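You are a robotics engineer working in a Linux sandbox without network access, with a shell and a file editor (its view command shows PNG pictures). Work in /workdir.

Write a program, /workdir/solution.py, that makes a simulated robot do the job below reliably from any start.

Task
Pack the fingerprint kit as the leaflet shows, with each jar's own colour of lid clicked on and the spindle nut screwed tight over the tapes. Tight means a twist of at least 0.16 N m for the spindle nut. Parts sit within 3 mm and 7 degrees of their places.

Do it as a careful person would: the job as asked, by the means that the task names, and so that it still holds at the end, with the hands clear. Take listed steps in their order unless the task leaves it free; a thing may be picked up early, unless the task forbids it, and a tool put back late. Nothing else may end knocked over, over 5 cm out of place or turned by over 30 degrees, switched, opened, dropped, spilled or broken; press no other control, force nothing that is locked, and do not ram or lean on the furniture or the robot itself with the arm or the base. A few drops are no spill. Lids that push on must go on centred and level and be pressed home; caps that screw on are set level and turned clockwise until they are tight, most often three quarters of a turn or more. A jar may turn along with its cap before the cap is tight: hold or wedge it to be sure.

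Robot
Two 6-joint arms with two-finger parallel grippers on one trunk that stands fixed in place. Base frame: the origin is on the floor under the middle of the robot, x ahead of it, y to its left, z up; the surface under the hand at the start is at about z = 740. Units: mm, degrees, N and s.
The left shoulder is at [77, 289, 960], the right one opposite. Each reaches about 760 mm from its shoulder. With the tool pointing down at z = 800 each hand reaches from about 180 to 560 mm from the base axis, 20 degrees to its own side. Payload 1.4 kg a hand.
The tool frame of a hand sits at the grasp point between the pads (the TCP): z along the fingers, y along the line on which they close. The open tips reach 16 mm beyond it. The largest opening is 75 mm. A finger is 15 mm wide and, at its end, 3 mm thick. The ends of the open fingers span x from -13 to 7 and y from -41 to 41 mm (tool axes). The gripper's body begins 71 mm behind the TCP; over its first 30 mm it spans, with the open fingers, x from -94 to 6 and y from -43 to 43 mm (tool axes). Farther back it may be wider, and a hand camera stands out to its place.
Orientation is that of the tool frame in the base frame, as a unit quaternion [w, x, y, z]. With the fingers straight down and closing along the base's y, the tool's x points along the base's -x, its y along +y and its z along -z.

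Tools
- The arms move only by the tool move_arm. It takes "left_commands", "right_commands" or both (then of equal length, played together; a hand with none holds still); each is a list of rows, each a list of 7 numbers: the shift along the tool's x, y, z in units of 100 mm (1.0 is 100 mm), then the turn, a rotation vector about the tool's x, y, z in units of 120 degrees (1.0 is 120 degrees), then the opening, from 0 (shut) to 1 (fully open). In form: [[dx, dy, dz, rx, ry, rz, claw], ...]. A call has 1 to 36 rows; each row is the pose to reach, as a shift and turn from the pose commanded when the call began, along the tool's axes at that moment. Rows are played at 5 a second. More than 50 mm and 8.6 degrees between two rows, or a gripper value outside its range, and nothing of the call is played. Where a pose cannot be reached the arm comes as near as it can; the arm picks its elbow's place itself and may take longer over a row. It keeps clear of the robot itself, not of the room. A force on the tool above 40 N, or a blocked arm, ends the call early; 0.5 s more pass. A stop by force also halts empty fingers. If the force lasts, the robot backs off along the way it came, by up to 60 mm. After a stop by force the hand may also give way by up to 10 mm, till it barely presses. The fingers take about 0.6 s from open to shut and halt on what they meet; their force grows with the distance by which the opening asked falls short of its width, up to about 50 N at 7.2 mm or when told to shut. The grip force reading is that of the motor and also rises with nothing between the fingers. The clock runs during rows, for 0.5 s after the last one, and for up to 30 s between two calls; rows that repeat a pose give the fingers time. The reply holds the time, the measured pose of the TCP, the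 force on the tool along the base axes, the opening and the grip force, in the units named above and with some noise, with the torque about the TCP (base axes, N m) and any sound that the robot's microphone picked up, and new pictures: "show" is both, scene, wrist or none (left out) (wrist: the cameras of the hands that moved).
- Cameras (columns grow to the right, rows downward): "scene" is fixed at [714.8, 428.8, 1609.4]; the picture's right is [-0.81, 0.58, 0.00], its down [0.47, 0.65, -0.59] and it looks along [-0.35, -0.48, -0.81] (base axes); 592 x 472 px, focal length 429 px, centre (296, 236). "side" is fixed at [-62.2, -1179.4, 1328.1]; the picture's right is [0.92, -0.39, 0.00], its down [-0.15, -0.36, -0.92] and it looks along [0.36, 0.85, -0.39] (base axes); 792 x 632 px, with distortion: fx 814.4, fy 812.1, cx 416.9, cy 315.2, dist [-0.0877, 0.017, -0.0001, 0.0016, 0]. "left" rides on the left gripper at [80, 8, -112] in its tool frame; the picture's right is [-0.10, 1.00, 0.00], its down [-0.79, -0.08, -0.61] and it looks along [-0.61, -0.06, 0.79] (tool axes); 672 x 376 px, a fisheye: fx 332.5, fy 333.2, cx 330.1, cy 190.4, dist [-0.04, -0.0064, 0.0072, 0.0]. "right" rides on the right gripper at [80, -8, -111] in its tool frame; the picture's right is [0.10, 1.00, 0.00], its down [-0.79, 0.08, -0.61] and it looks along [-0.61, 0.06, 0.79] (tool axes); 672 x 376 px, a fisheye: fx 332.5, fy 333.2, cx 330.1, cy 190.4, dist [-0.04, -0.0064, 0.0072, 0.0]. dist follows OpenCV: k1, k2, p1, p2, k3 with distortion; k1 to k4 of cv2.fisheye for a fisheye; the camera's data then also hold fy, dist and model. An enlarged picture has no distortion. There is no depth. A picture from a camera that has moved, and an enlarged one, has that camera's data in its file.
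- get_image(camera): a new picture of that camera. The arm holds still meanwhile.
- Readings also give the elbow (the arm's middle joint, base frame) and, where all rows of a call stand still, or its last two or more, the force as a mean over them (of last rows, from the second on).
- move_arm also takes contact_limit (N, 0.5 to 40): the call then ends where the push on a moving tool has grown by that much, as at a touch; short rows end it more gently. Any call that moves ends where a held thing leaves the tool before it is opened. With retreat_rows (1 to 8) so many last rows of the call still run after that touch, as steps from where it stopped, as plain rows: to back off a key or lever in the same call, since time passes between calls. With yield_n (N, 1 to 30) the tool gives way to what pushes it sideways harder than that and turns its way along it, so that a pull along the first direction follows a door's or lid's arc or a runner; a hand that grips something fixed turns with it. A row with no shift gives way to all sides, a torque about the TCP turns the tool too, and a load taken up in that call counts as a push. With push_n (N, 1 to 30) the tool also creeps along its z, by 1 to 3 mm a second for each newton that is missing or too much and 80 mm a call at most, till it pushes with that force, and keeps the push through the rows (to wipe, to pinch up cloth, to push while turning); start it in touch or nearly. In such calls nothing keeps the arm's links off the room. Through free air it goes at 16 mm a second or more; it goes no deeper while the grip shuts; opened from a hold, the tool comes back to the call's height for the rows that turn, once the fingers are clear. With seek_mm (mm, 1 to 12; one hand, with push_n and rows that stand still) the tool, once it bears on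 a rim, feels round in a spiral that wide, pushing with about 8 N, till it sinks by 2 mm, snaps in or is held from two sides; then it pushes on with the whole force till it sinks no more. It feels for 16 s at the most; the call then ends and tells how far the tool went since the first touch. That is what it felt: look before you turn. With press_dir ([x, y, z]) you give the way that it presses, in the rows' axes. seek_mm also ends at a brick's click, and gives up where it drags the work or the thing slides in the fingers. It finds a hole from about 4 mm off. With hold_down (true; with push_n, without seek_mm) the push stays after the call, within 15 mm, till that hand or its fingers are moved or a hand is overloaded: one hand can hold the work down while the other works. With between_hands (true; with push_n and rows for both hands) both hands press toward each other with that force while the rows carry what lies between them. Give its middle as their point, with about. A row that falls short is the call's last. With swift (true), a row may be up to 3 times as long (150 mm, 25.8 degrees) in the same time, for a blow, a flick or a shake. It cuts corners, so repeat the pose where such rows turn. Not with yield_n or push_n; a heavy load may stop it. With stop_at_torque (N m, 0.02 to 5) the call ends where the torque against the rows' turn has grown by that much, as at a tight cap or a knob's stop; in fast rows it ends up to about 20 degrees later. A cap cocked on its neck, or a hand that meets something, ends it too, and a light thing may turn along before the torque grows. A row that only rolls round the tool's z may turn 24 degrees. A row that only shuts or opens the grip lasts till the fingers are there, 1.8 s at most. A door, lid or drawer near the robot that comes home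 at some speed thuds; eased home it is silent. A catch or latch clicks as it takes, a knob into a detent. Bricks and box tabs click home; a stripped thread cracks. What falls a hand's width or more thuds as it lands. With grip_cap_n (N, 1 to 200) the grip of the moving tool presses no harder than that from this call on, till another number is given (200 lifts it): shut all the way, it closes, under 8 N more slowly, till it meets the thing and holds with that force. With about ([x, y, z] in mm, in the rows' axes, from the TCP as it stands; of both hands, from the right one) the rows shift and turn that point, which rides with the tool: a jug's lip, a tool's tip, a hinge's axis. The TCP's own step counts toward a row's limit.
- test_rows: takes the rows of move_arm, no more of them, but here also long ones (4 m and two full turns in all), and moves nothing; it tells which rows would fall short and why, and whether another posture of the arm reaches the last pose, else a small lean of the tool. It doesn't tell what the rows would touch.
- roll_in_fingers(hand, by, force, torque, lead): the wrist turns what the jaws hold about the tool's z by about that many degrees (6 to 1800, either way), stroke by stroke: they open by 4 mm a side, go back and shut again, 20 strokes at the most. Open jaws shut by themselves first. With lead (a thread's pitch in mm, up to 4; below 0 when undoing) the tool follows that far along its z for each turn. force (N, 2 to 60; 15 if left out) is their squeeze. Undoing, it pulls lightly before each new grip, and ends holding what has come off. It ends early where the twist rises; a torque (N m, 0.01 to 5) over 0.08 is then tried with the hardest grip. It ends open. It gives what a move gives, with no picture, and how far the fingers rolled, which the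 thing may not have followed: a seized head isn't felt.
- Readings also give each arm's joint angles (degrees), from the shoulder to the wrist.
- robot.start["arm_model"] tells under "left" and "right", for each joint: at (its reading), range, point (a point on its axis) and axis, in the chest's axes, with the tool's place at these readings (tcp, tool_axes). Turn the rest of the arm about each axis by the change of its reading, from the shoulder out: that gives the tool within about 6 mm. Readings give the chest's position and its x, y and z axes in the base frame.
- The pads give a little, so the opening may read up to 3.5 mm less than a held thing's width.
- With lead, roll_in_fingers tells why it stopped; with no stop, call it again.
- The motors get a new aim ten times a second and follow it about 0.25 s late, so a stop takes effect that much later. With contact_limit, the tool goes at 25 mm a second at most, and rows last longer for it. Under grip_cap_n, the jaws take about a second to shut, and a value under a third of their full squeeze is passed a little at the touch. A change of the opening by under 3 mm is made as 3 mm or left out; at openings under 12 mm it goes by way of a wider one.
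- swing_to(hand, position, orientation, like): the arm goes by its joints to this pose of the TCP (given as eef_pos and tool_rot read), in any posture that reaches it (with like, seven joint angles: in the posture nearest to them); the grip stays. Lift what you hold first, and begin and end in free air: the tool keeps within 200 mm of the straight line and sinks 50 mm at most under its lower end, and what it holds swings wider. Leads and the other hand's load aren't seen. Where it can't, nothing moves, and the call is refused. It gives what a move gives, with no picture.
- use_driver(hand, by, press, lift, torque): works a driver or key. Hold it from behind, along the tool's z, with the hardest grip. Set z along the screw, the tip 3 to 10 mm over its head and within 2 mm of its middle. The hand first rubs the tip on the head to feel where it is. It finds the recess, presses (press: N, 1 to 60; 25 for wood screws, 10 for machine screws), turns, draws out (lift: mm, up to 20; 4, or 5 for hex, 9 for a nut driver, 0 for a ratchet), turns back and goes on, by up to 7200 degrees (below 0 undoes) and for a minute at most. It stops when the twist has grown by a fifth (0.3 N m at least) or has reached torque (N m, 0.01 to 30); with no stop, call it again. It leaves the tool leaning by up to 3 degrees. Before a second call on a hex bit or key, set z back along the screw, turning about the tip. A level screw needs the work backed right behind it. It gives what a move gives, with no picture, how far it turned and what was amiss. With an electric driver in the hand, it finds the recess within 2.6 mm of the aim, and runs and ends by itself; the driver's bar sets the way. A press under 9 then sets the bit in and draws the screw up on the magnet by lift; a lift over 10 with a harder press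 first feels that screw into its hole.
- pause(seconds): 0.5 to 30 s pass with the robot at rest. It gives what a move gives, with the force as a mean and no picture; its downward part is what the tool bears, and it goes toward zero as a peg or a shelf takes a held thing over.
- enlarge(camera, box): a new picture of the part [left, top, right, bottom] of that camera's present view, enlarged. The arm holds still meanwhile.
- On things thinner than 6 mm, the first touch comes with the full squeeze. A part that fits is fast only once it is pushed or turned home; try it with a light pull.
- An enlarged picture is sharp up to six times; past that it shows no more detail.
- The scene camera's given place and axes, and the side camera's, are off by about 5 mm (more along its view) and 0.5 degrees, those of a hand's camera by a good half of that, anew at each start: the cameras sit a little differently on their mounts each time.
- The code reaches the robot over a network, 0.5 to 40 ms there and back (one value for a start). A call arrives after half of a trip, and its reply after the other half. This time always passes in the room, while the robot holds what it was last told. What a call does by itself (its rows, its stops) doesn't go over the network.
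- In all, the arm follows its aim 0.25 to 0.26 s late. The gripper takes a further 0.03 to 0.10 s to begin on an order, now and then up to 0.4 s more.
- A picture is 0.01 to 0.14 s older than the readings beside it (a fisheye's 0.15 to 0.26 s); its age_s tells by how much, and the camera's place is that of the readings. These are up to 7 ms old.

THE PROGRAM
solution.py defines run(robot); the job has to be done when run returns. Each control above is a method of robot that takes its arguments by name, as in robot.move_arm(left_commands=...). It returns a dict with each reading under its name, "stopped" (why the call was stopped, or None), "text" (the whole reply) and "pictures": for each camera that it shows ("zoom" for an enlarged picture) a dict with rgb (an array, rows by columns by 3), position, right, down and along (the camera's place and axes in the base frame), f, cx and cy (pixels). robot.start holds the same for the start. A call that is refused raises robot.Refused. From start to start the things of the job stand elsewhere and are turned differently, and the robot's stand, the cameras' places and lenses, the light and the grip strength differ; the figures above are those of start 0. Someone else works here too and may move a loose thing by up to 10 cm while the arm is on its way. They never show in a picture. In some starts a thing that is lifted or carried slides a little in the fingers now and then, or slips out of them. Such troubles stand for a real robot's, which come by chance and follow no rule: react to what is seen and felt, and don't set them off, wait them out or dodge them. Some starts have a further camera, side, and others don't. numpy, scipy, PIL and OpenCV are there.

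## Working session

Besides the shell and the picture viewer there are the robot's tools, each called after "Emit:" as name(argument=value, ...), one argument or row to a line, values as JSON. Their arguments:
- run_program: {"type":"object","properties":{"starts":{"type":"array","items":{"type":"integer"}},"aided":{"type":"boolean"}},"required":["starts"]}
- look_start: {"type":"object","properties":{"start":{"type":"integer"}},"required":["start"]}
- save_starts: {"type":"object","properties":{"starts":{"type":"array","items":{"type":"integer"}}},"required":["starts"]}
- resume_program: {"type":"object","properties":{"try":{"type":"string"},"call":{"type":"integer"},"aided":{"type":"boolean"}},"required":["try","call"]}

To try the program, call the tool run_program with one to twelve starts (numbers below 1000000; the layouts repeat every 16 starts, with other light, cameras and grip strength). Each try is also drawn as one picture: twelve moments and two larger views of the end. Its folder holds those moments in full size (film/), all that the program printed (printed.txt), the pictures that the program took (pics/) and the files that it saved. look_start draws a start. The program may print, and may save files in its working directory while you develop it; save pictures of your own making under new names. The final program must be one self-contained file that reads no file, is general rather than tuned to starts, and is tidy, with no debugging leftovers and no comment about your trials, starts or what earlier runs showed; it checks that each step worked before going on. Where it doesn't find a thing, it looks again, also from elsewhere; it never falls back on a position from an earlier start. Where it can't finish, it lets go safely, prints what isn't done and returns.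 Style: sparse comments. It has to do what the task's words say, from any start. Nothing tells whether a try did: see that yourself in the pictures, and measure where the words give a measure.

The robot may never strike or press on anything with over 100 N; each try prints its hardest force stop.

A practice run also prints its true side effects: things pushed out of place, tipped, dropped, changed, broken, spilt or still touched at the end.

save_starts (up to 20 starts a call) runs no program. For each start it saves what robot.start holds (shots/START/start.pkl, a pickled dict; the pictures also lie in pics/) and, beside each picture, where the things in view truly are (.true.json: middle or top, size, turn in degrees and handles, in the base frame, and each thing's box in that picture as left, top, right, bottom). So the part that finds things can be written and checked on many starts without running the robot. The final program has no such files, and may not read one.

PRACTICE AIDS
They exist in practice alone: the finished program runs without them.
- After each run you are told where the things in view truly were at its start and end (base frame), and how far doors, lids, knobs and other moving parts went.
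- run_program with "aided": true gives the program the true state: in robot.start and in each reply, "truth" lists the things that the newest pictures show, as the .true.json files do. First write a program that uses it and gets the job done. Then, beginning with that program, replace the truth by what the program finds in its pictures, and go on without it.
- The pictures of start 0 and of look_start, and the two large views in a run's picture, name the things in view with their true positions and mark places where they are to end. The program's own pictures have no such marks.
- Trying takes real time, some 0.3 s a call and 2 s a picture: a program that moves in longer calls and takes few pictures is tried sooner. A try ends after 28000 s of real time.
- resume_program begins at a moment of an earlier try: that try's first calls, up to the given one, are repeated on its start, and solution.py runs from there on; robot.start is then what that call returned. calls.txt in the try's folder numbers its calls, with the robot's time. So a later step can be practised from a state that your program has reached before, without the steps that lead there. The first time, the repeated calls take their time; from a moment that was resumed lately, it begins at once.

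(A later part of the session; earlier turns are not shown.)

```bash
cd /workdir && ls && wc -l src/*.py && cmp solution.py old/final_058.py && echo same
```

```text
base.py
bench.py
cal1.pkl
cal2.py
cal3.py
calls.py
cam.py
det0.pkl
det8.pkl
drift.py
ed.py
ent.py
exp.py
exp_a.py
exp_cal.py
exp_drop.py
exp_fault.py
exp_nut.py
exp_nut2.py
exp_nut3.py
exp_nut4.py
exp_res.py
exp_servo.py
exp_swiv.py
fingerG.npy
fitprof.py
inhand.py
ins.sh
lay.py
lg.sh
lint.py
log.txt
mk.sh
mm.py
mont.py
mp.py
mz.py
off.py
offl.py
old
pics
pt.sh
rim.py
runs
sh.py
shots
slips.py
solution.py
src
st.py
start0
surv.py
t.py
t10.py
t11.py
t12.py
t13.py
t14.py
t15.py
t16.py
t17.py
t18.py
t19.py
t2.py
t20.py
t21.py
t22.py
t23.py
t24.py
t25.py
t26.py
t27.py
t28.py
t29.py
t3.py
t30.py
t31.py
t32.py
t33.py
t34.py
t35.py
t36.py
t37.py
t38.py
t39.py
t4.py
t40.py
t41.py
t42.py
t43.py
t44.py
t45.py
t46.py
t47.py
t48.py
t49.py
t5.py
t50.py
t51.py
t52.py
t53.py
t54.py
t55.py
t56.py
t57.py
t58.py
t59.py
t6.py
t60.py
t61.py
t62.py
t63.py
t64.py
t65.py
t66.py
t67.py
t7.py
t8.py
t9.py
v
   209 src/a_geom.py
   172 src/b_shapes.py
   176 src/c1_track.py
   113 src/c2_detect.py
   245 src/d_arm.py
   259 src/e_world.py
   204 src/f_survey.py
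   186 src/g_plan.py
   386 src/h_job.py
  1950 total
same
```

```bash
cd /workdir && cat src/a_geom.py src/b_shapes.py
```

```text
"""Packs the fingerprint kit. Units are mm, degrees, N and s; poses are 4x4 matrices."""
from collections import namedtuple
from contextlib import suppress

import cv2
import numpy as np
from numpy.linalg import norm
from scipy.optimize import linear_sum_assignment
from scipy.spatial.transform import Rotation

TABLE, DECK = 740.0, 774.0
SIDES = {'left': 1, 'right': -1}
X, Y, Z = np.eye(3)


class Failure(Exception):
    pass
import time, pickle, os  #DBG
np.set_printoptions(suppress=True, precision=2, linewidth=220)  #DBG
def log(*a):  #DBG
    with open('log.txt', 'a') as f: print(*['%.2f' % v if isinstance(v, (float, np.floating)) else v for v in a], file=f)  #DBG


# ---------------------------------------------------------------- geometry

def unit(v):
    return v / np.maximum(norm(v, axis=-1, keepdims=True), 1e-9)


def rotation(vector):
    v = np.radians(vector)
    angle = norm(v, axis=-1)[..., None, None]
    k = np.cross(np.eye(3), v[..., None, :])
    return np.eye(3) + np.sinc(angle / np.pi) * k + 0.5 * np.sinc(angle / (2 * np.pi)) ** 2 * (k @ k)


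def pose(position=(0, 0, 0), turn=np.eye(3)):
    position = np.asarray(position, float)
    T = np.zeros(np.broadcast_shapes(position.shape[:-1], turn.shape[:-2]) + (4, 4))
    T[..., :3, :3], T[..., :3, 3], T[..., 3, 3] = turn, position, 1
    return T


def spin(axis, angle):
    return pose(turn=rotation(np.multiply.outer(angle, axis)))


def inverse(T):
    back = np.swapaxes(T[..., :3, :3], -1, -2)
    return pose(-(back @ T[..., :3, 3:])[..., 0], back)


def from_twist(d):
    return pose(d[..., :3], rotation(d[..., 3:]))


def to_twist(T):
    turn = Rotation.from_matrix(T[..., :3, :3].reshape(-1, 3, 3)).as_rotvec(degrees=True)
    return np.concatenate([T[..., :3, 3], turn.reshape(T.shape[:-2] + (3,))], -1)


def apply(T, points):
    return points @ np.swapaxes(T[..., :3, :3], -1, -2) + T[..., None, :3, 3]


def moved(T, spheres):
    points = apply(T, spheres[:, :3])
    return np.concatenate([points, np.broadcast_to(spheres[:, 3:], points.shape[:-1] + (1,))], -1)


def locus(T, point):
    return T[:3, :3] @ point + T[:3, 3]


def raised(T, height):
    return pose(np.multiply.outer(height, Z)) @ T


def yaw_of(T):
    return np.degrees(np.arctan2(T[..., 1, 0], T[..., 0, 0]))


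def lean_of(T):
    return np.degrees(np.arccos(np.clip(T[..., 2, 2], -1, 1)))


def wrap(angle, period=360):
    return (angle + period / 2) % period - period / 2


def circle(count):
    angle = (np.arange(count) + 0.5) * 2 * np.pi / count
    return np.stack([np.cos(angle), np.sin(angle), 0 * angle], -1)


def between(a, b, count):
    return np.add(a, np.multiply.outer((np.arange(count) + 0.5) / count, np.subtract(b, a)))


def easing(count):
    pace = np.cumsum(np.minimum(1, 0.4 * np.minimum(np.arange(count) + 1, count - np.arange(count))))
    return pace / pace[-1]


def grid(*axes):
    return np.stack(np.meshgrid(*axes, indexing='ij'), -1).reshape(-1, len(axes)).astype(float)


# ---------------------------------------------------------------- kinematics

DOWN = pose(turn=np.diag([-1.0, 1.0, -1.0]))
JOINT_POINTS = np.array([(0, 0, 0), (20, 0, 0), (20, 0, 264), (265, 0, 324), (265, 0, 250), (265, 0, 250)], float)
JOINT_ZERO = np.array([0, 0, 90, 90, 90, 0], float)
JOINT_LOW = np.array([-110, -60, 17, -87, 15, -117], float)
JOINT_HIGH = np.array([110, 110, 165, 87, 165, 117], float)


def tool_pose(position, heading, pitch):
    """Fingers down, leaning towards the heading by the pitch, and closing along a level line."""
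    return pose(position) @ spin(Z, heading) @ spin(-Y, pitch) @ DOWN


def shoulder(side):
    return np.array([60.0, 300.0 * side, 960.0])


def joint_axes(side):
    return np.array([-side * Z, Y, Y, Y, side * X, side * Z])


def links(side, q):
    """The frames of the six links, each at its joint, and that of the tool."""
    turns = rotation((q - JOINT_ZERO)[..., None] * joint_axes(side))
    frames, T = [], pose(shoulder(side))
    for i, offset in enumerate(np.diff(JOINT_POINTS, axis=0, prepend=0)):
        T = T @ pose(offset, turns[..., i, :, :])
        frames.append(T)
    return frames + [T @ pose([-44, 0, -166.3]) @ DOWN]


def forward(side, q):
    return links(side, q)[-1]


def jacobian(side, q):
    """Columns: the tool's shift and turn, in base axes, for one radian of each joint."""
    *frames, tool = links(side, q)
    axes = np.array([T[:3, :3] @ axis for T, axis in zip(frames, joint_axes(side))])
    return np.vstack([np.cross(axes, tool[:3, 3] - np.array(frames)[:, :3, 3]).T, axes.T])


def backward(side, T):
    """Joint angles for tool poses; NaN where the arm is too short."""
    wrist = T[..., :3, 3] - 166.3 * T[..., :3, 2] - 44 * T[..., :3, 0] - shoulder(side)
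    swing = np.arctan2(wrist[..., 1], wrist[..., 0])
    R = spin(-Z, np.degrees(swing)) @ T @ DOWN
    tip = np.arctan2(R[..., 0, 2], R[..., 2, 2])
    out = np.hypot(wrist[..., 0], wrist[..., 1]) - 20 + 74 * np.sin(tip)
    up = wrist[..., 2] + 74 * np.cos(tip)
    upper, lower = 264, np.hypot(245, 60)
    cosine = (out ** 2 + up ** 2 - upper ** 2 - lower ** 2) / (2 * upper * lower)
    bend = np.arccos(np.where(abs(cosine) <= 1, cosine, np.nan))
    q2 = np.arctan2(out, up) - np.arctan2(lower * np.sin(bend), upper + lower * np.cos(bend))
    q3 = bend + np.arctan2(60, 245)
    q5 = np.pi / 2 - side * np.arcsin(np.clip(R[..., 1, 2], -1, 1))
    q6 = side * np.arctan2(R[..., 1, 0], R[..., 1, 1])
    return np.degrees(np.stack([-side * swing, q2, q3, tip - q2 - q3 + np.pi, q5, q6], -1))


def slack(q):
    """Degrees to the nearest joint limit; negative where the pose is out of reach."""
    return np.nan_to_num(np.minimum(q - JOINT_LOW, JOINT_HIGH - q).min(-1), nan=-99)


# ---------------------------------------------------------------- pictures

class Picture:
    def __init__(self, data):
        self.rgb = data['rgb']
        self.size = np.array(self.rgb.shape[1::-1])
        u, _, vt = np.linalg.svd(np.array([data['right'], data['down'], data['along']], float).T)
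        self.nominal = pose(data['position'], u @ vt)
        self.focal = np.array([data['f'], data.get('fy', data['f'])], float)
        self.centre = np.array([data['cx'], data['cy']]) - 0.5
        self.fisheye = data.get('model') == 'fisheye'
        self.dist = np.resize(np.r_[data.get('dist', []), np.zeros(5)], 5)
        self.linear = cv2.GaussianBlur((self.rgb.astype(np.float32) / 100) ** 1.8, (0, 0), 0.7)

    def project(self, points):
        xy, depth, k = points[..., :2], points[..., 2:], self.dist
        if self.fisheye:
            angle = np.arctan2(norm(xy, axis=-1, keepdims=True), depth)
            m = unit(xy) * angle * np.polyval([k[3], k[2], k[1], k[0], 1], angle ** 2)
        else:
            m = np.clip(xy / np.maximum(depth, 1e-3), -3, 3)
            r2 = np.minimum((m ** 2).sum(-1, keepdims=True), 1.5)
            skew = 2 * m * (m @ k[[3, 2]])[..., None] + r2 * k[[3, 2]]
            m = m * np.polyval([k[4], k[1], k[0], 1], r2) + skew
        return m * self.focal + self.centre

    def holds(self, pixels, margin=3):
        return ((pixels > margin) & (pixels < self.size - 1 - margin)).all(-1)


def sample(image, pixels):
    flat = pixels.reshape(-1, 2).astype(np.float32)
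    rows = np.resize(flat, (len(flat) // 1024 + 1, 1024, 2))
    values = cv2.remap(image, rows, None, cv2.INTER_LINEAR, borderMode=cv2.BORDER_REPLICATE)
    return values.reshape((-1,) + image.shape[2:])[:len(flat)].reshape(pixels.shape[:-1] + image.shape[2:])
from a_geom import *
#MAIN


# ---------------------------------------------------------------- shapes

class Shape:
    """Edges for fitting to pictures, and upright boxes and cylinders for occlusion and collision."""

    def __init__(self):
        self.edges = np.zeros((0, 3, 3))  # point, tangent, direction towards the darker side (or zero)
        self.rods = np.zeros((0, 11))     # point on the axis, axis, free side (or zero), radius, taper
        self.solids = np.zeros((0, 7))    # centre, half sizes, round or not
        self.cores = np.zeros((0, 7))

    def line(self, a, b, spacing=4, dark=(0, 0, 0)):
        points = between(a, b, int(norm(np.subtract(b, a)) / spacing) + 1)
        rows = np.stack(np.broadcast_arrays(points, unit(np.subtract(b, a, dtype=float)), dark), 1)
        self.edges = np.vstack([self.edges, rows])
        return self

    def ring(self, radius, z, at=(0, 0), dark=False):
        out = circle(int(12 + 1.4 * radius))
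        rows = np.stack([radius * out + [*at, z], np.cross(Z, out), -out * dark], 1)
        self.edges = np.vstack([self.edges, rows])
        return self

    def rod(self, a, b, r0, r1, free=(0, 0, 0), count=0):
        length = norm(np.subtract(b, a))
        ends = [[*end, *np.subtract(b, a) / length, *free, radius, (r1 - r0) / length] for end, radius in ((a, r0), (b, r1))]
        self.rods = np.vstack([self.rods, between(*ends, count or int(length / 3) + 1)])
        return self

    def rim(self, radius, z, bevel):
        out = circle(int(12 + 1.4 * radius))
        rows = np.c_[(radius - bevel) * out + (z - bevel) * Z, np.cross(Z, out), unit(out + Z), 0 * out[:, :2] + [bevel, 0]]
        self.rods = np.vstack([self.rods, rows])
        return self

    def solid(self, centre, half, is_round=False, core=None):
        self.solids = np.vstack([self.solids, [*centre, *half, is_round]])
        if core is not None:
            self.cores = np.vstack([self.cores, [*centre, *np.subtract(core, 0.3), is_round]])
        return self

    def lathe(self, profile, rings, at=(0, 0)):
        for (r0, z0), (r1, z1) in zip(profile, profile[1:]):
            if z1 - z0 > 3:
                self.rod((*at, z0), (*at, z1), r0, r1)
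            if z1 > z0:
                wide, slim, half = max(r0, r1), min(r0, r1), (z1 - z0) / 2
                self.solid((*at, z0 + half), (wide, wide, half), True, (slim, slim, half + 0.25))
        for radius, z in rings:
            self.ring(radius, z, at)
        return self

    def box(self, low, high, bevel=0.0, spacing=4):
        low, high = np.add(low, bevel), np.subtract(high, bevel)
        corners = grid(*zip(low, high))
        for i, j in grid(range(8), range(8)).astype(int):
            if i < j and (corners[i] != corners[j]).sum() == 1:
                step = 2 * unit(corners[j] - corners[i])
                if bevel:
                    free = unit(np.sign((corners[i] + corners[j] - low - high).round(3)))
                    self.rod(corners[i] + step / 2, corners[j] - step / 2, bevel, bevel, free, 20)
                else:
                    self.line(corners[i] + step, corners[j] - step, spacing)
        half = (high - low) / 2
        return self.solid(low + half, half + bevel, core=half + 0.7 * bevel)

    @property
    def spheres(self):
        return np.vstack([np.pad(self.edges[::3, 0], ((0, 0), (0, 1))), self.rods[::3, [0, 1, 2, 9]]])

    def outline(self, eye):
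        centre, axis, free, radius, taper = np.hsplit(self.rods, [3, 6, 9, 10])
        along = ((eye - centre) * axis).sum(1, keepdims=True)
        across = eye - centre - along * axis
        cosine = (radius + taper * along) / np.maximum(norm(across, axis=1, keepdims=True), 1e-6)
        rows, ridge = [self.edges], (free[:, 2] > 0) & (radius[:, 0] < 1.5) & ((across * free)[:, :2].sum(1) > 0)
        for sign in (1, -1):
            out = cosine * unit(across) + sign * np.sqrt(np.maximum(1 - cosine ** 2, 0)) * np.cross(axis, unit(across))
            exists = (abs(cosine[:, 0]) < 1) & (((out - 0.7 * free) * free).sum(1) >= 0)
            rows.append(np.stack([centre + radius * out, axis + taper * out, 0 * out], 1)[exists])
            ridge &= ~exists
        rows = np.vstack(rows + [np.stack([centre + radius * Z, axis, 0 * free], 1)[ridge]])
        return rows[~Solids([(pose(), self.cores)]).hide(eye, rows[:, 0])]


class Solids:
    def __init__(self, groups):
        groups = [(T, rows) for T, rows in groups if len(rows)]
        self.frames = np.vstack([np.zeros((0, 4, 4))] + [T @ pose(rows[:, :3]) for T, rows in groups])
        rows = np.vstack([np.zeros((0, 7))] + [rows for _, rows in groups])
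        self.half, self.is_round = rows[:, 3:6], rows[:, 6] > 0

    def hide(self, eye, points, margin=0.0):
        """Which points lie behind or inside a solid."""
        frames = inverse(self.frames)
        start = apply(frames, np.atleast_2d(eye))
        way = apply(frames, points) - start + 1e-9
        half = (self.half + [margin, margin, 0])[:, None]
        t0, t1 = (-half - start) / way, (half - start) / way
        near, far = np.minimum(t0, t1).max(-1), np.maximum(t0, t1).min(-1)
        a, b = (way[..., :2] ** 2).sum(-1), (way * start)[..., :2].sum(-1)
        root = np.sqrt(np.maximum(b * b - a * ((start[..., :2] ** 2).sum(-1) - half[..., 0] ** 2), 0))
        near = np.where(self.is_round[:, None], np.maximum(near, (-b - root) / a), near)
        far = np.where(self.is_round[:, None], np.minimum(far, (-b + root) / a), far)
        return ((near < far) & (near < 1) & (far > 0)).any(0)

    def distance(self, points, limit=60.0):
        flat = points.reshape(-1, 3)
        best = np.full(len(flat), float(limit))
        for T, half, is_round in zip(self.frames, self.half, self.is_round):
            near = np.flatnonzero((abs(flat - T[:3, 3]) < abs(T[:3, :3]) @ half + limit).all(1))
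            local = abs((flat[near] - T[:3, 3]) @ T[:3, :3])
            if is_round:
                local[:, 0], local[:, 1] = np.hypot(local[:, 0], local[:, 1]), -1e3
            gap = local - half
            best[near] = np.minimum(best[near], norm(np.maximum(gap, 0), axis=1) + np.minimum(gap.max(1), 0))
        return best.reshape(points.shape[:-1])


def caddy_shape():
    shape = Shape().box((-170, -80, TABLE - DECK), (170, 80, 0), spacing=7)
    shape.edges = shape.edges[shape.edges[:, 0, 2] > TABLE - DECK + 1]
    for x, radius in ((-140, 6.75), (-98, 6.75), (-56, 6.75), (-5, 12.75), (53, 19.75)):
        shape.ring(radius, 0, (x, 42), dark=True)
    shape.ring(27, 0, (-125, -40), dark=True).ring(27, 0, (-60, -40)).ring(27, 0, (5, -40))
    shape.ring(22.8, 0, (-60, -40), dark=True)
    for x, sign in grid((66, 104, 142), (1, -1)):
        shape.line((x + sign * 8.75, -67, 0), (x + sign * 8.75, -13, 0), dark=-sign * X)
        shape.line((x - 7, sign * 28.75 - 40, 0), (x + 7, sign * 28.75 - 40, 0), dark=-sign * Y)
    return shape.lathe([(12, 0), (12, 47), (9, 50), (3, 50), (3, 61.3), (2.3, 62)], [(12, 47), (9, 50), (2.3, 62)], (125, 40))


def finger_shape(opening):
    outer = [(6.5, 2.5, 13.3), (6.9, 3.6, 5.9), (6.7, 5.2, -3.2), (7.1, 6.8, -13), (7.7, 8.9, -19.5), (7.8, 12.5, -28.4),
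             (8.2, 19.7, -46.4)]
    inner = [(-1.8, 0, 15.8), (-4.7, -0.2, 14.8), (-12.3, -0.2, 7), (-17.7, -0.1, 0.9), (-27, 0.4, -9.6), (-41.3, 1.4, -25.7)]
    slices = [(-8, 3, 11, 16), (-15, 4, 4, 11), (-24, 5.5, -6, 4), (-37, 9, -20, -6), (-55, 16, -38, -20), (-94, 23, -71, -38)]
    shape = Shape().solid((-42, 0, -86), (52, 45, 15))
    for sign in (1, -1):
        for line in (outer, inner) if opening > 30 else (outer,):
            points = np.add(line, opening / 2 * Y) * [1, sign, 1]
                shape.line(a, b, 2.5)
        for back, thick, low, high in slices:
            centre = ((back + 7.5) / 2, sign * (opening + thick) / 2, (low + high) / 2)
            shape.solid(centre, ((7.5 - back) / 2, thick / 2, (high - low) / 2))
    return shape


CADDY = caddy_shape()
JAR = Shape().lathe([(21, 0), (21, 36), (18, 36), (18, 45), (17, 46)], [(21, 1.5), (21, 23), (21, 35.7), (18, 45), (15.9, 46)])
LID = Shape().lathe([(22.4, 0), (22.4, 13), (21, 15)], [(22.4, 0)]).rim(21.9, 15, 1)
CARD = Shape().box((-8, -28, 0), (8, 28, 66), bevel=2.2)
INK = Shape().box((-8, -27.6, 0), (8, 27.6, 66), bevel=2.2)
TAPE = Shape().lathe([(27, 0), (27, 24)], [(27, 0), (27, 24), (14.7, 24), (12.9, 24)])
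NUT = Shape().lathe([(18, 0), (18, 16), (16, 18)], [(18, 0)]).rim(17.2, 18, 1.2)
TORCH = Shape().lathe([(11.9, 0), (11.9, 62), (14.4, 68), (14.4, 86)], [(11.9, 1), (14.4, 86), (12, 86)])
LOUPE = Shape().lathe([(19, 0), (19, 26), (16, 29), (16, 44)], [(19, 1.4), (19, 26), (16, 44), (12.9, 44)])
BRUSH = Shape().lathe([(6, 0), (6, 82), (6.5, 82), (6.5, 98), (7, 98), (9.5, 113), (12, 128), (12, 128.2), (8, 134)],
                      [(6, 1), (6.5, 82), (7, 98), (12, 128), (8, 134)])
WAND = Shape().lathe([(6, 0), (6, 82), (7.9, 82), (7.9, 101), (7, 102)], [(6, 1), (7.9, 82), (7, 102)])
BRUSH_RACK = Shape().box((-80, -25, 0), (80, 25, 26))
CARD_RACK = Shape().box((-75, -40, 0), (75, 40, 20))
LEAFLET = Shape().box((0, -109, 0), (2, 311, 300), spacing=12).box((-0.2, -73, 11), (0, 73, 80), spacing=7)
LEAFLET.solid((60, 101, 150), (58, 200, 150))
FURNITURE = Shape().solid((500, 0, TABLE - 50), (600, 1500, 50)).solid((40, 0, 830), (120, 430, 30))
FURNITURE.solid((0, 0, 1200), (45, 45, 400), True)
FURNITURE.solid((60, 300, 920), (50, 50, 70), True).solid((60, -300, 920), (50, 50, 70), True)
```

```bash
cd /workdir && cat src/c1_track.py src/c2_detect.py
```

```text
from b_shapes import *
#MAIN


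# ---------------------------------------------------------------- fitting shapes to pictures

STEP = 1e-3
NUDGES = from_twist(np.vstack([np.zeros(6), STEP * np.eye(6)]))


def image_edges(picture, T, rows):
    """Pixels of the edge points and their normals, which point to the darker side where that is known."""
    points = rows[:, 0]
    pixels, ahead, aside = picture.project(apply(T, np.stack([points, points + 0.1 * rows[:, 1], points + 0.1 * rows[:, 2]])))
    normals = unit(ahead - pixels)[:, ::-1] * [-1, 1]
    return pixels, np.where(((aside - pixels) * normals).sum(1, keepdims=True) < 0, -normals, normals)


def pixel_rates(picture, T, points):
    pixels = picture.project(apply(T @ NUDGES, points))
    return np.moveaxis(pixels[1:] - pixels[0], 0, -1) / STEP


def contrast(before, after, darkens):
    step = before - after
    size = np.where(darkens, np.maximum(step.mean(-1), 0), norm(step, axis=-1) / 1.7)
    return size, ((before + after).mean(-1) / 2 + 0.03) ** -0.6


def find_edges(picture, pixels, normals, darkens, reach):
    """Offsets along the normals to the likeliest edges, and how strong those are."""
    offsets = np.arange(-np.ceil(reach) - 1.5, np.ceil(reach) + 1.6, 0.5)
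    line = pixels[:, None] + normals[:, None] * offsets[:, None]
    aside = 1.5 * (normals[:, None, ::-1] * [-1, 1])
    values = sample(picture.linear, np.stack([line - aside, line, line + aside])).mean(0)
    size, gain = contrast(values[:, :-4], values[:, 4:], darkens[:, None])
    offsets = offsets[3:-3]
    peak = (size[:, 1:-1] >= size[:, 2:]) & (size[:, 1:-1] > size[:, :-2])
    strength = np.where(peak, (size * gain)[:, 1:-1], 0)
    j = (np.sqrt(strength) * np.exp(-(offsets / reach) ** 2)).argmax(1)
    i = np.arange(len(j))
    a, b, c = size[i, j], size[i, j + 1], size[i, j + 2]
    return offsets[j] + np.clip(0.25 * (a - c) / np.minimum(a - 2 * b + c, -1e-9), -0.5, 0.5), strength[i, j]


def best_shift(picture, pixels, normals, darkens, spread):
    """The shift in the picture, within the given covariance, that lays most edge points on edges."""
    reach = np.minimum(3.5 * np.sqrt(np.diag(spread)), 200) + 1
    step = max(1.0, np.sqrt(reach.prod()) / 14)
    shift, score = np.zeros(2), 0
    image = picture.linear if step < 2.5 else cv2.GaussianBlur(picture.linear, (0, 0), step / 2.5)
    for step, reach, image in ((step, reach, image), (max(1.0, step / 3), np.full(2, step), picture.linear)):
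        shifts = shift + grid(*[step * np.arange(-n, n + 1) for n in (reach / step).astype(int)])
        spots = pixels + shifts[:, None]
        size, gain = contrast(*sample(image, np.stack([spots - step * normals, spots + step * normals])), darkens)
        scores = (np.minimum(size * gain, 0.35) / 0.35 * picture.holds(spots)).mean(1)
        scores -= 0.006 * (shifts @ np.linalg.inv(spread + np.eye(2)) * shifts).sum(1)
        shift, score = shifts[scores.argmax()], scores.max()
    return shift, score


class Fit:
    """The pose of a shape in a picture, starting from a guess with a known covariance in the shape's frame."""

    FAINT, SWELL = 0.05, 0.2

    def __init__(self, picture, shape, guess, spread, others):
        self.picture, self.shape, self.guess, self.others = picture, shape, guess, others
        self.spread = spread + 1e-8 * np.eye(6)
        self.pose, self.count, self.share, self.surprise, self.length, self.score = guess, 0, 0.0, 0.0, 0.0, 0.0
        rows = self.visible(guess)
        self.size = len(rows)
        if len(rows) >= 12:
            self.refine(self.search(rows[::len(rows) // 120 + 1]))

    def visible(self, T):
        rows = self.shape.outline(inverse(T)[:3, 3])
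        points = apply(T, rows[:, 0])
        keep = self.picture.holds(self.picture.project(points)) & (points[:, 2] > 20)
        return rows[keep][~self.others.hide(np.zeros(3), points[keep], 1.5)]

    def search(self, rows):
        rates = pixel_rates(self.picture, self.guess, rows[:, 0])
        mean_rate = rates.mean(0)
        shift_spread = mean_rate @ self.spread @ mean_rate.T
        gain = self.spread @ mean_rate.T @ np.linalg.inv(shift_spread + 0.01 * np.eye(2))
        rest = self.spread - gain @ mean_rate @ self.spread
        warp = np.sqrt(np.einsum('nai,ij,naj', rates, rest, rates) / len(rows))
        count = int(min(40, warp ** 2 / 2)) + 1
        draws = np.random.default_rng(0).multivariate_normal(np.zeros(6), rest, count, check_valid='ignore')
        draws[0] = 0
        found = []
        for draw in draws:
            edges = image_edges(self.picture, self.guess @ from_twist(draw), rows)
            shift, score = best_shift(self.picture, *edges, rows[:, 2].any(1), shift_spread)
            found.append((score, draw, edges[0] + shift))
        _, state, target = max(found, key=lambda item: item[0])
        for _ in range(2):
            state = state + gain @ (target - image_edges(self.picture, self.guess @ from_twist(state), rows)[0]).mean(0)
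        self.reach = np.clip(2 + 1.5 * warp, 3, 12)
        return state

    def refine(self, state):
        """Besides the pose, it allows for an outline that looks a little too wide or too slim all round."""
        prior = np.linalg.inv(np.pad(self.spread, (0, 1)) + np.diag([0] * 6 + [self.SWELL ** 2]))
        for reach in np.geomspace(self.reach, 2, 3 + int(self.reach / 3)):
            T = self.guess @ from_twist(state)
            rows = self.visible(T)
            if len(rows) < 12:
                return
            pixels, normals = image_edges(self.picture, T, rows)
            offsets, strength = find_edges(self.picture, pixels, normals, rows[:, 2].any(1), reach)
            rates = np.einsum('na,nai->ni', normals, pixel_rates(self.picture, T, rows[:, 0]))
            noise = np.hypot(0.25, 0.1 * norm(rates[:, :3], axis=1))
            trust = np.clip(strength / self.FAINT - 0.7, 0, 1) * min(1, 40 / len(rows)) / noise ** 2
            rates = np.c_[rates, np.sign(((pixels - pixels.mean(0)) * normals).sum(1))]
            step = np.zeros(7)
            for scale in (reach / 2, reach / 3, reach / 4, reach / 4):
                weights = trust / (1 + ((offsets - rates @ step) / np.maximum(scale, 1.3 * noise)) ** 2) ** 1.5
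                normal = rates.T @ (weights[:, None] * rates)
                step = np.linalg.solve(normal + prior, rates.T @ (weights * offsets) - prior[:, :6] @ state)
            state = to_twist(from_twist(state) @ from_twist(step[:6]))
        misses = offsets - rates @ step
        self.information = (normal - np.outer(normal[6], normal[6]) / (normal + prior)[6, 6])[:6, :6]
        self.pose, self.pull = self.guess @ from_twist(state), rates.T[:6] @ (weights * misses)
        hits, gaps = (abs(misses) < 2.5 * noise) & (strength > self.FAINT), pixels[:, None] - pixels
        self.rows, self.hits = rows, hits  #DBG
        lengths = 1 / np.exp(-(gaps ** 2).sum(-1) / 144 - (gaps * normals).sum(-1) ** 2 / 2.25).sum(1)  # each line counts once
        self.count, self.share, self.length, self.score = hits.sum(), hits.mean(), lengths.sum(), lengths @ (hits - 0.4)
        self.surprise = np.sqrt(state @ prior[:6, :6] @ state)

    def merit(self, rival):
        return min(rival.size, 30) / 0.6 * self.score / max(self.length, rival.length, 1e-6) - self.surprise ** 2 / 2


class Belief:
    """One Gaussian over the errors of the arms and cameras and the poses of all things."""

    def __init__(self):
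        self.mean, self.cov = np.zeros(0), np.zeros((0, 0))

    def add(self, sigma):
        block = slice(len(self.mean), len(self.mean) + len(sigma))
        self.mean, self.cov = np.pad(self.mean, (0, len(sigma))), np.pad(self.cov, (0, len(sigma)))
        self.fade(block, 0, sigma)
        return block

    def fade(self, block, keep, sigma):
        keep = np.broadcast_to(keep, len(sigma))
        self.mean[block] *= keep
        self.cov[block] *= keep[:, None]
        self.cov[:, block] *= keep
        self.cov[block, block] += np.diag((1 - keep ** 2) * np.square(sigma))

    def loosen(self, block, sigma):
        self.cov[block, block] += np.diag(np.square(sigma))

    def linearise(self, function, origin=None):
        poses = function(self.mean + np.vstack([0 * self.mean, STEP * np.eye(len(self.mean))]))
        twists = to_twist(inverse(poses[0] if origin is None else origin) @ poses)
        return poses[0], twists[0], (twists[1:] - twists[0]).T / STEP

    def predict(self, function):
        T, _, rates = self.linearise(function)
        return T, rates @ self.cov @ rates.T

    def update(self, function, seen, information, pull=np.zeros(6)):
        start = self.mean
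        for _ in range(5):
            _, miss, rates = self.linearise(function, seen)
            gain = self.cov @ rates.T @ np.linalg.inv(np.eye(6) + information @ rates @ self.cov @ rates.T)
            before, self.mean = self.mean, start + gain @ (pull - information @ (miss + rates @ (start - self.mean)))
            if abs(rates @ (self.mean - before)).max() < 0.5:
                break
        self.cov = self.cov - gain @ information @ rates @ self.cov
        self.cov = (self.cov + self.cov.T) / 2
from c1_track import *
#MAIN


# ---------------------------------------------------------------- finding things by colour

WOOD, GLARE, GREEN, BLACK, WHITE, RED, ORANGE, BLUE, PURPLE, YELLOW, BRASS, HIDDEN = range(12)
COLOURS = np.array([  # warmth, magenta and brightness against the table's, then their spreads
    (0.02, -0.02, -0.05, 0.11, 0.05, 0.45), (-0.16, 0.01, 0.45, 0.07, 0.04, 0.3), (-0.35, -0.115, 0.3, 0.08, 0.035, 0.35),
    (-0.36, 0.02, -0.7, 0.1, 0.06, 0.5), (-0.34, -0.01, 0.7, 0.08, 0.035, 0.35), (0.5, 0.7, -0.4, 0.25, 0.2, 0.55),
    (0.56, 0.08, -0.45, 0.17, 0.09, 0.45), (-0.85, 0.04, -0.15, 0.15, 0.07, 0.4), (-0.4, 0.8, -0.9, 0.2, 0.28, 0.4),
    (0.04, -0.22, 0.6, 0.09, 0.05, 0.22), (0.35, -0.33, -0.15, 0.25, 0.1, 0.5)], np.float32)
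OPPONENTS = np.array([(0.707, 0, -0.707), (0.707, -1.414, 0.707), (0.333, 0.333, 0.333)], np.float32).T
WORK_LOW, WORK_HIGH = np.array([170, -620]), np.array([800, 600])


class View:
    """A picture taken from a known place, as a map of colour names."""

    def __init__(self, picture, place, robot_solids):
        self.picture, self.eye, self.to_camera = picture, place[:3, 3], inverse(place)
        shades = np.log(cv2.GaussianBlur(picture.rgb.astype(np.float32), (0, 0), 0.8) + 6) @ OPPONENTS
        shades -= self.table_shade(shades)
        cost = [(((shades - mean) / spread) ** 2).sum(-1) + 2 * np.log(spread.prod()) for mean, spread in COLOURS.reshape(-1, 2, 3)]
        self.names = np.pad(np.argmin(cost, 0).astype(np.uint8)[1:-1, 1:-1], 1, constant_values=HIDDEN)
        self.cover(robot_solids)

    name = 'view'  #DBG
    def camera(self, x, picture):
        return inverse(self.to_camera)

    def cover(self, solids):
        for T, half in zip(solids.frames, solids.half):
            cuts = np.linspace(-1, 1, int(half[1] / 50) + 2)
            for span in zip(cuts, cuts[1:]):
                corners = apply(self.to_camera @ T, grid((-1, 0, 1), span, (-1, 0, 1)) * (half + 4))
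                if corners[:, 2].max() > 20:
                    hull = cv2.convexHull(self.picture.project(corners[corners[:, 2] > 0]).round().astype(np.int32))
                    cv2.fillConvexPoly(self.names, hull, HIDDEN)

    def table_shade(self, shades):
        pixels = self.picture.project(apply(self.to_camera, grid(range(200, 800, 6), range(-500, 550, 6), [TABLE])))
        found = sample(shades, np.vstack([pixels[self.picture.holds(pixels)], self.picture.centre]))
        shade = np.array([0.4, -0.02, 0])
        for _ in range(4):
            weights = np.exp(-(((found - shade)[:, :2] / [0.1, 0.06]) ** 2).sum(1)) + 1e-9
            shade = weights @ found / weights.sum()
        return shade.astype(np.float32)

    def colours(self, points):
        local = apply(self.to_camera, points)
        u, v = np.moveaxis(np.clip(self.picture.project(local).round(), 0, self.picture.size - 1).astype(int), -1, 0)
        names = np.where(local[..., 2] > 20, self.names[v, u], HIDDEN)
        return names, (names != HIDDEN) * np.minimum(1, self.picture.focal[0] / norm(local, axis=-1)) ** 2

    def lettering(self, T):
        """How plainly a line of print shows near the top of a card pack at this pose."""
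        eye = locus(inverse(T), self.eye)
        points = apply(T, grid([8 * np.sign(eye[0])], range(-18, 19, 3), (41, 49, 57)))
        shades = np.log(sample(self.picture.linear, self.picture.project(apply(self.to_camera, points))).sum(1) + 0.03)
        ridge = np.median(shades.reshape(-1, 3) @ [-0.5, 1, -0.5])
        return min(abs(ridge), 0.2) * self.colours(points)[1].min() * abs(unit(eye)[0])


class Patch:
    """The part of a thing that has one colour, as an upright box or cylinder."""

    def __init__(self, colour, half, bottom, top, is_round=True):
        self.colour, self.centre, self.half = colour, (bottom + top) / 2 * Z, np.array([*half, (top - bottom) / 2])
        self.body = Solids([(pose(), Shape().solid(self.centre, self.half, is_round).solids)])
        self.step = np.clip(np.median(self.half) / 3, 4, 16)
        lattice = np.outer(np.arange(100), 1.22074 ** -np.arange(1, 4)) % 1
        self.points = self.centre + (2 * lattice - 1) * (self.half + 2.5 * self.step)

    def match(self, views, poses):
        """How much more of the patch's outline has its colour than of what lies around it."""
        points, sums = apply(poses, self.points), np.zeros((2, 2, len(poses)))
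        for view in views:
            names, weights = view.colours(points)
            if weights.any():
                eyes = np.repeat(apply(inverse(poses), view.eye[None]), len(self.points), 1)
                inside = self.body.hide(eyes.reshape(-1, 3), (3 * self.points - 2 * eyes).reshape(-1, 3)).reshape(names.shape)
                weights = weights * np.array([inside, ~inside])
                sums += [(weights * (names == self.colour)).sum(-1), weights.sum(-1)]
        return sums[0, 0] / (sums[1, 0] + 6) - (sums[0, 1] + 6) / (sums[1, 1] + 12)

    def spots(self, views, height, low, high, taken):
        xs, ys = np.arange(low[0], high[0], self.step), np.arange(low[1], high[1], self.step)
        spots, total, weight = grid(xs, ys, [height]), 0, 0.1
        for names, weights in (view.colours(spots) for view in views):
            total, weight = total + weights * (names == self.colour), weight + weights
        share = (total / weight).reshape(len(xs), len(ys))
        peaks = cv2.blur(share, (3, 3)) - cv2.blur(share, (int(4 * self.half.max() / self.step) | 1,) * 2)
        order = np.argsort(-np.where(taken.distance(spots, 5) > 3, peaks.ravel(), -1))
        return spots[order[:250]]

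    def search(self, views, rest, yaws, low, high, taken):
        """The likeliest poses, each the resting pose turned and shifted on the level, with their scores."""
        centre = apply(rest, self.centre[None])[0]
        spots = self.spots(views, centre[2], low, high, taken)[::1 + len(yaws) // 4]
        place = lambda rows: pose(rows[:, :3]) @ spin(Z, rows[:, 3]) @ pose(-centre) @ rest
        rows = np.array([(*spot, yaw) for spot in spots for yaw in yaws])
        scores, found = self.match(views, place(rows)), []
        while len(rows) and len(found) < 4:
            best = rows[scores.argmax()]
            apart = norm(rows[:, :2] - best[:2], axis=1) > 6 * self.step
            rows, scores = rows[apart], scores[apart]
            moves = grid(*[(-self.step, 0, self.step)] * 2, [0], (-6, 0, 6) if len(yaws) > 1 else [0])
            for scale in (1, 1, 0.5, 0.25):
                near = self.match(views, place(best + scale * moves))
                best = best + scale * moves[near.argmax()]
            found.append((near.max() * (best[0] > WORK_LOW[0]), place(best[None])[0]))
        return sorted(found, key=lambda item: -item[0])
```

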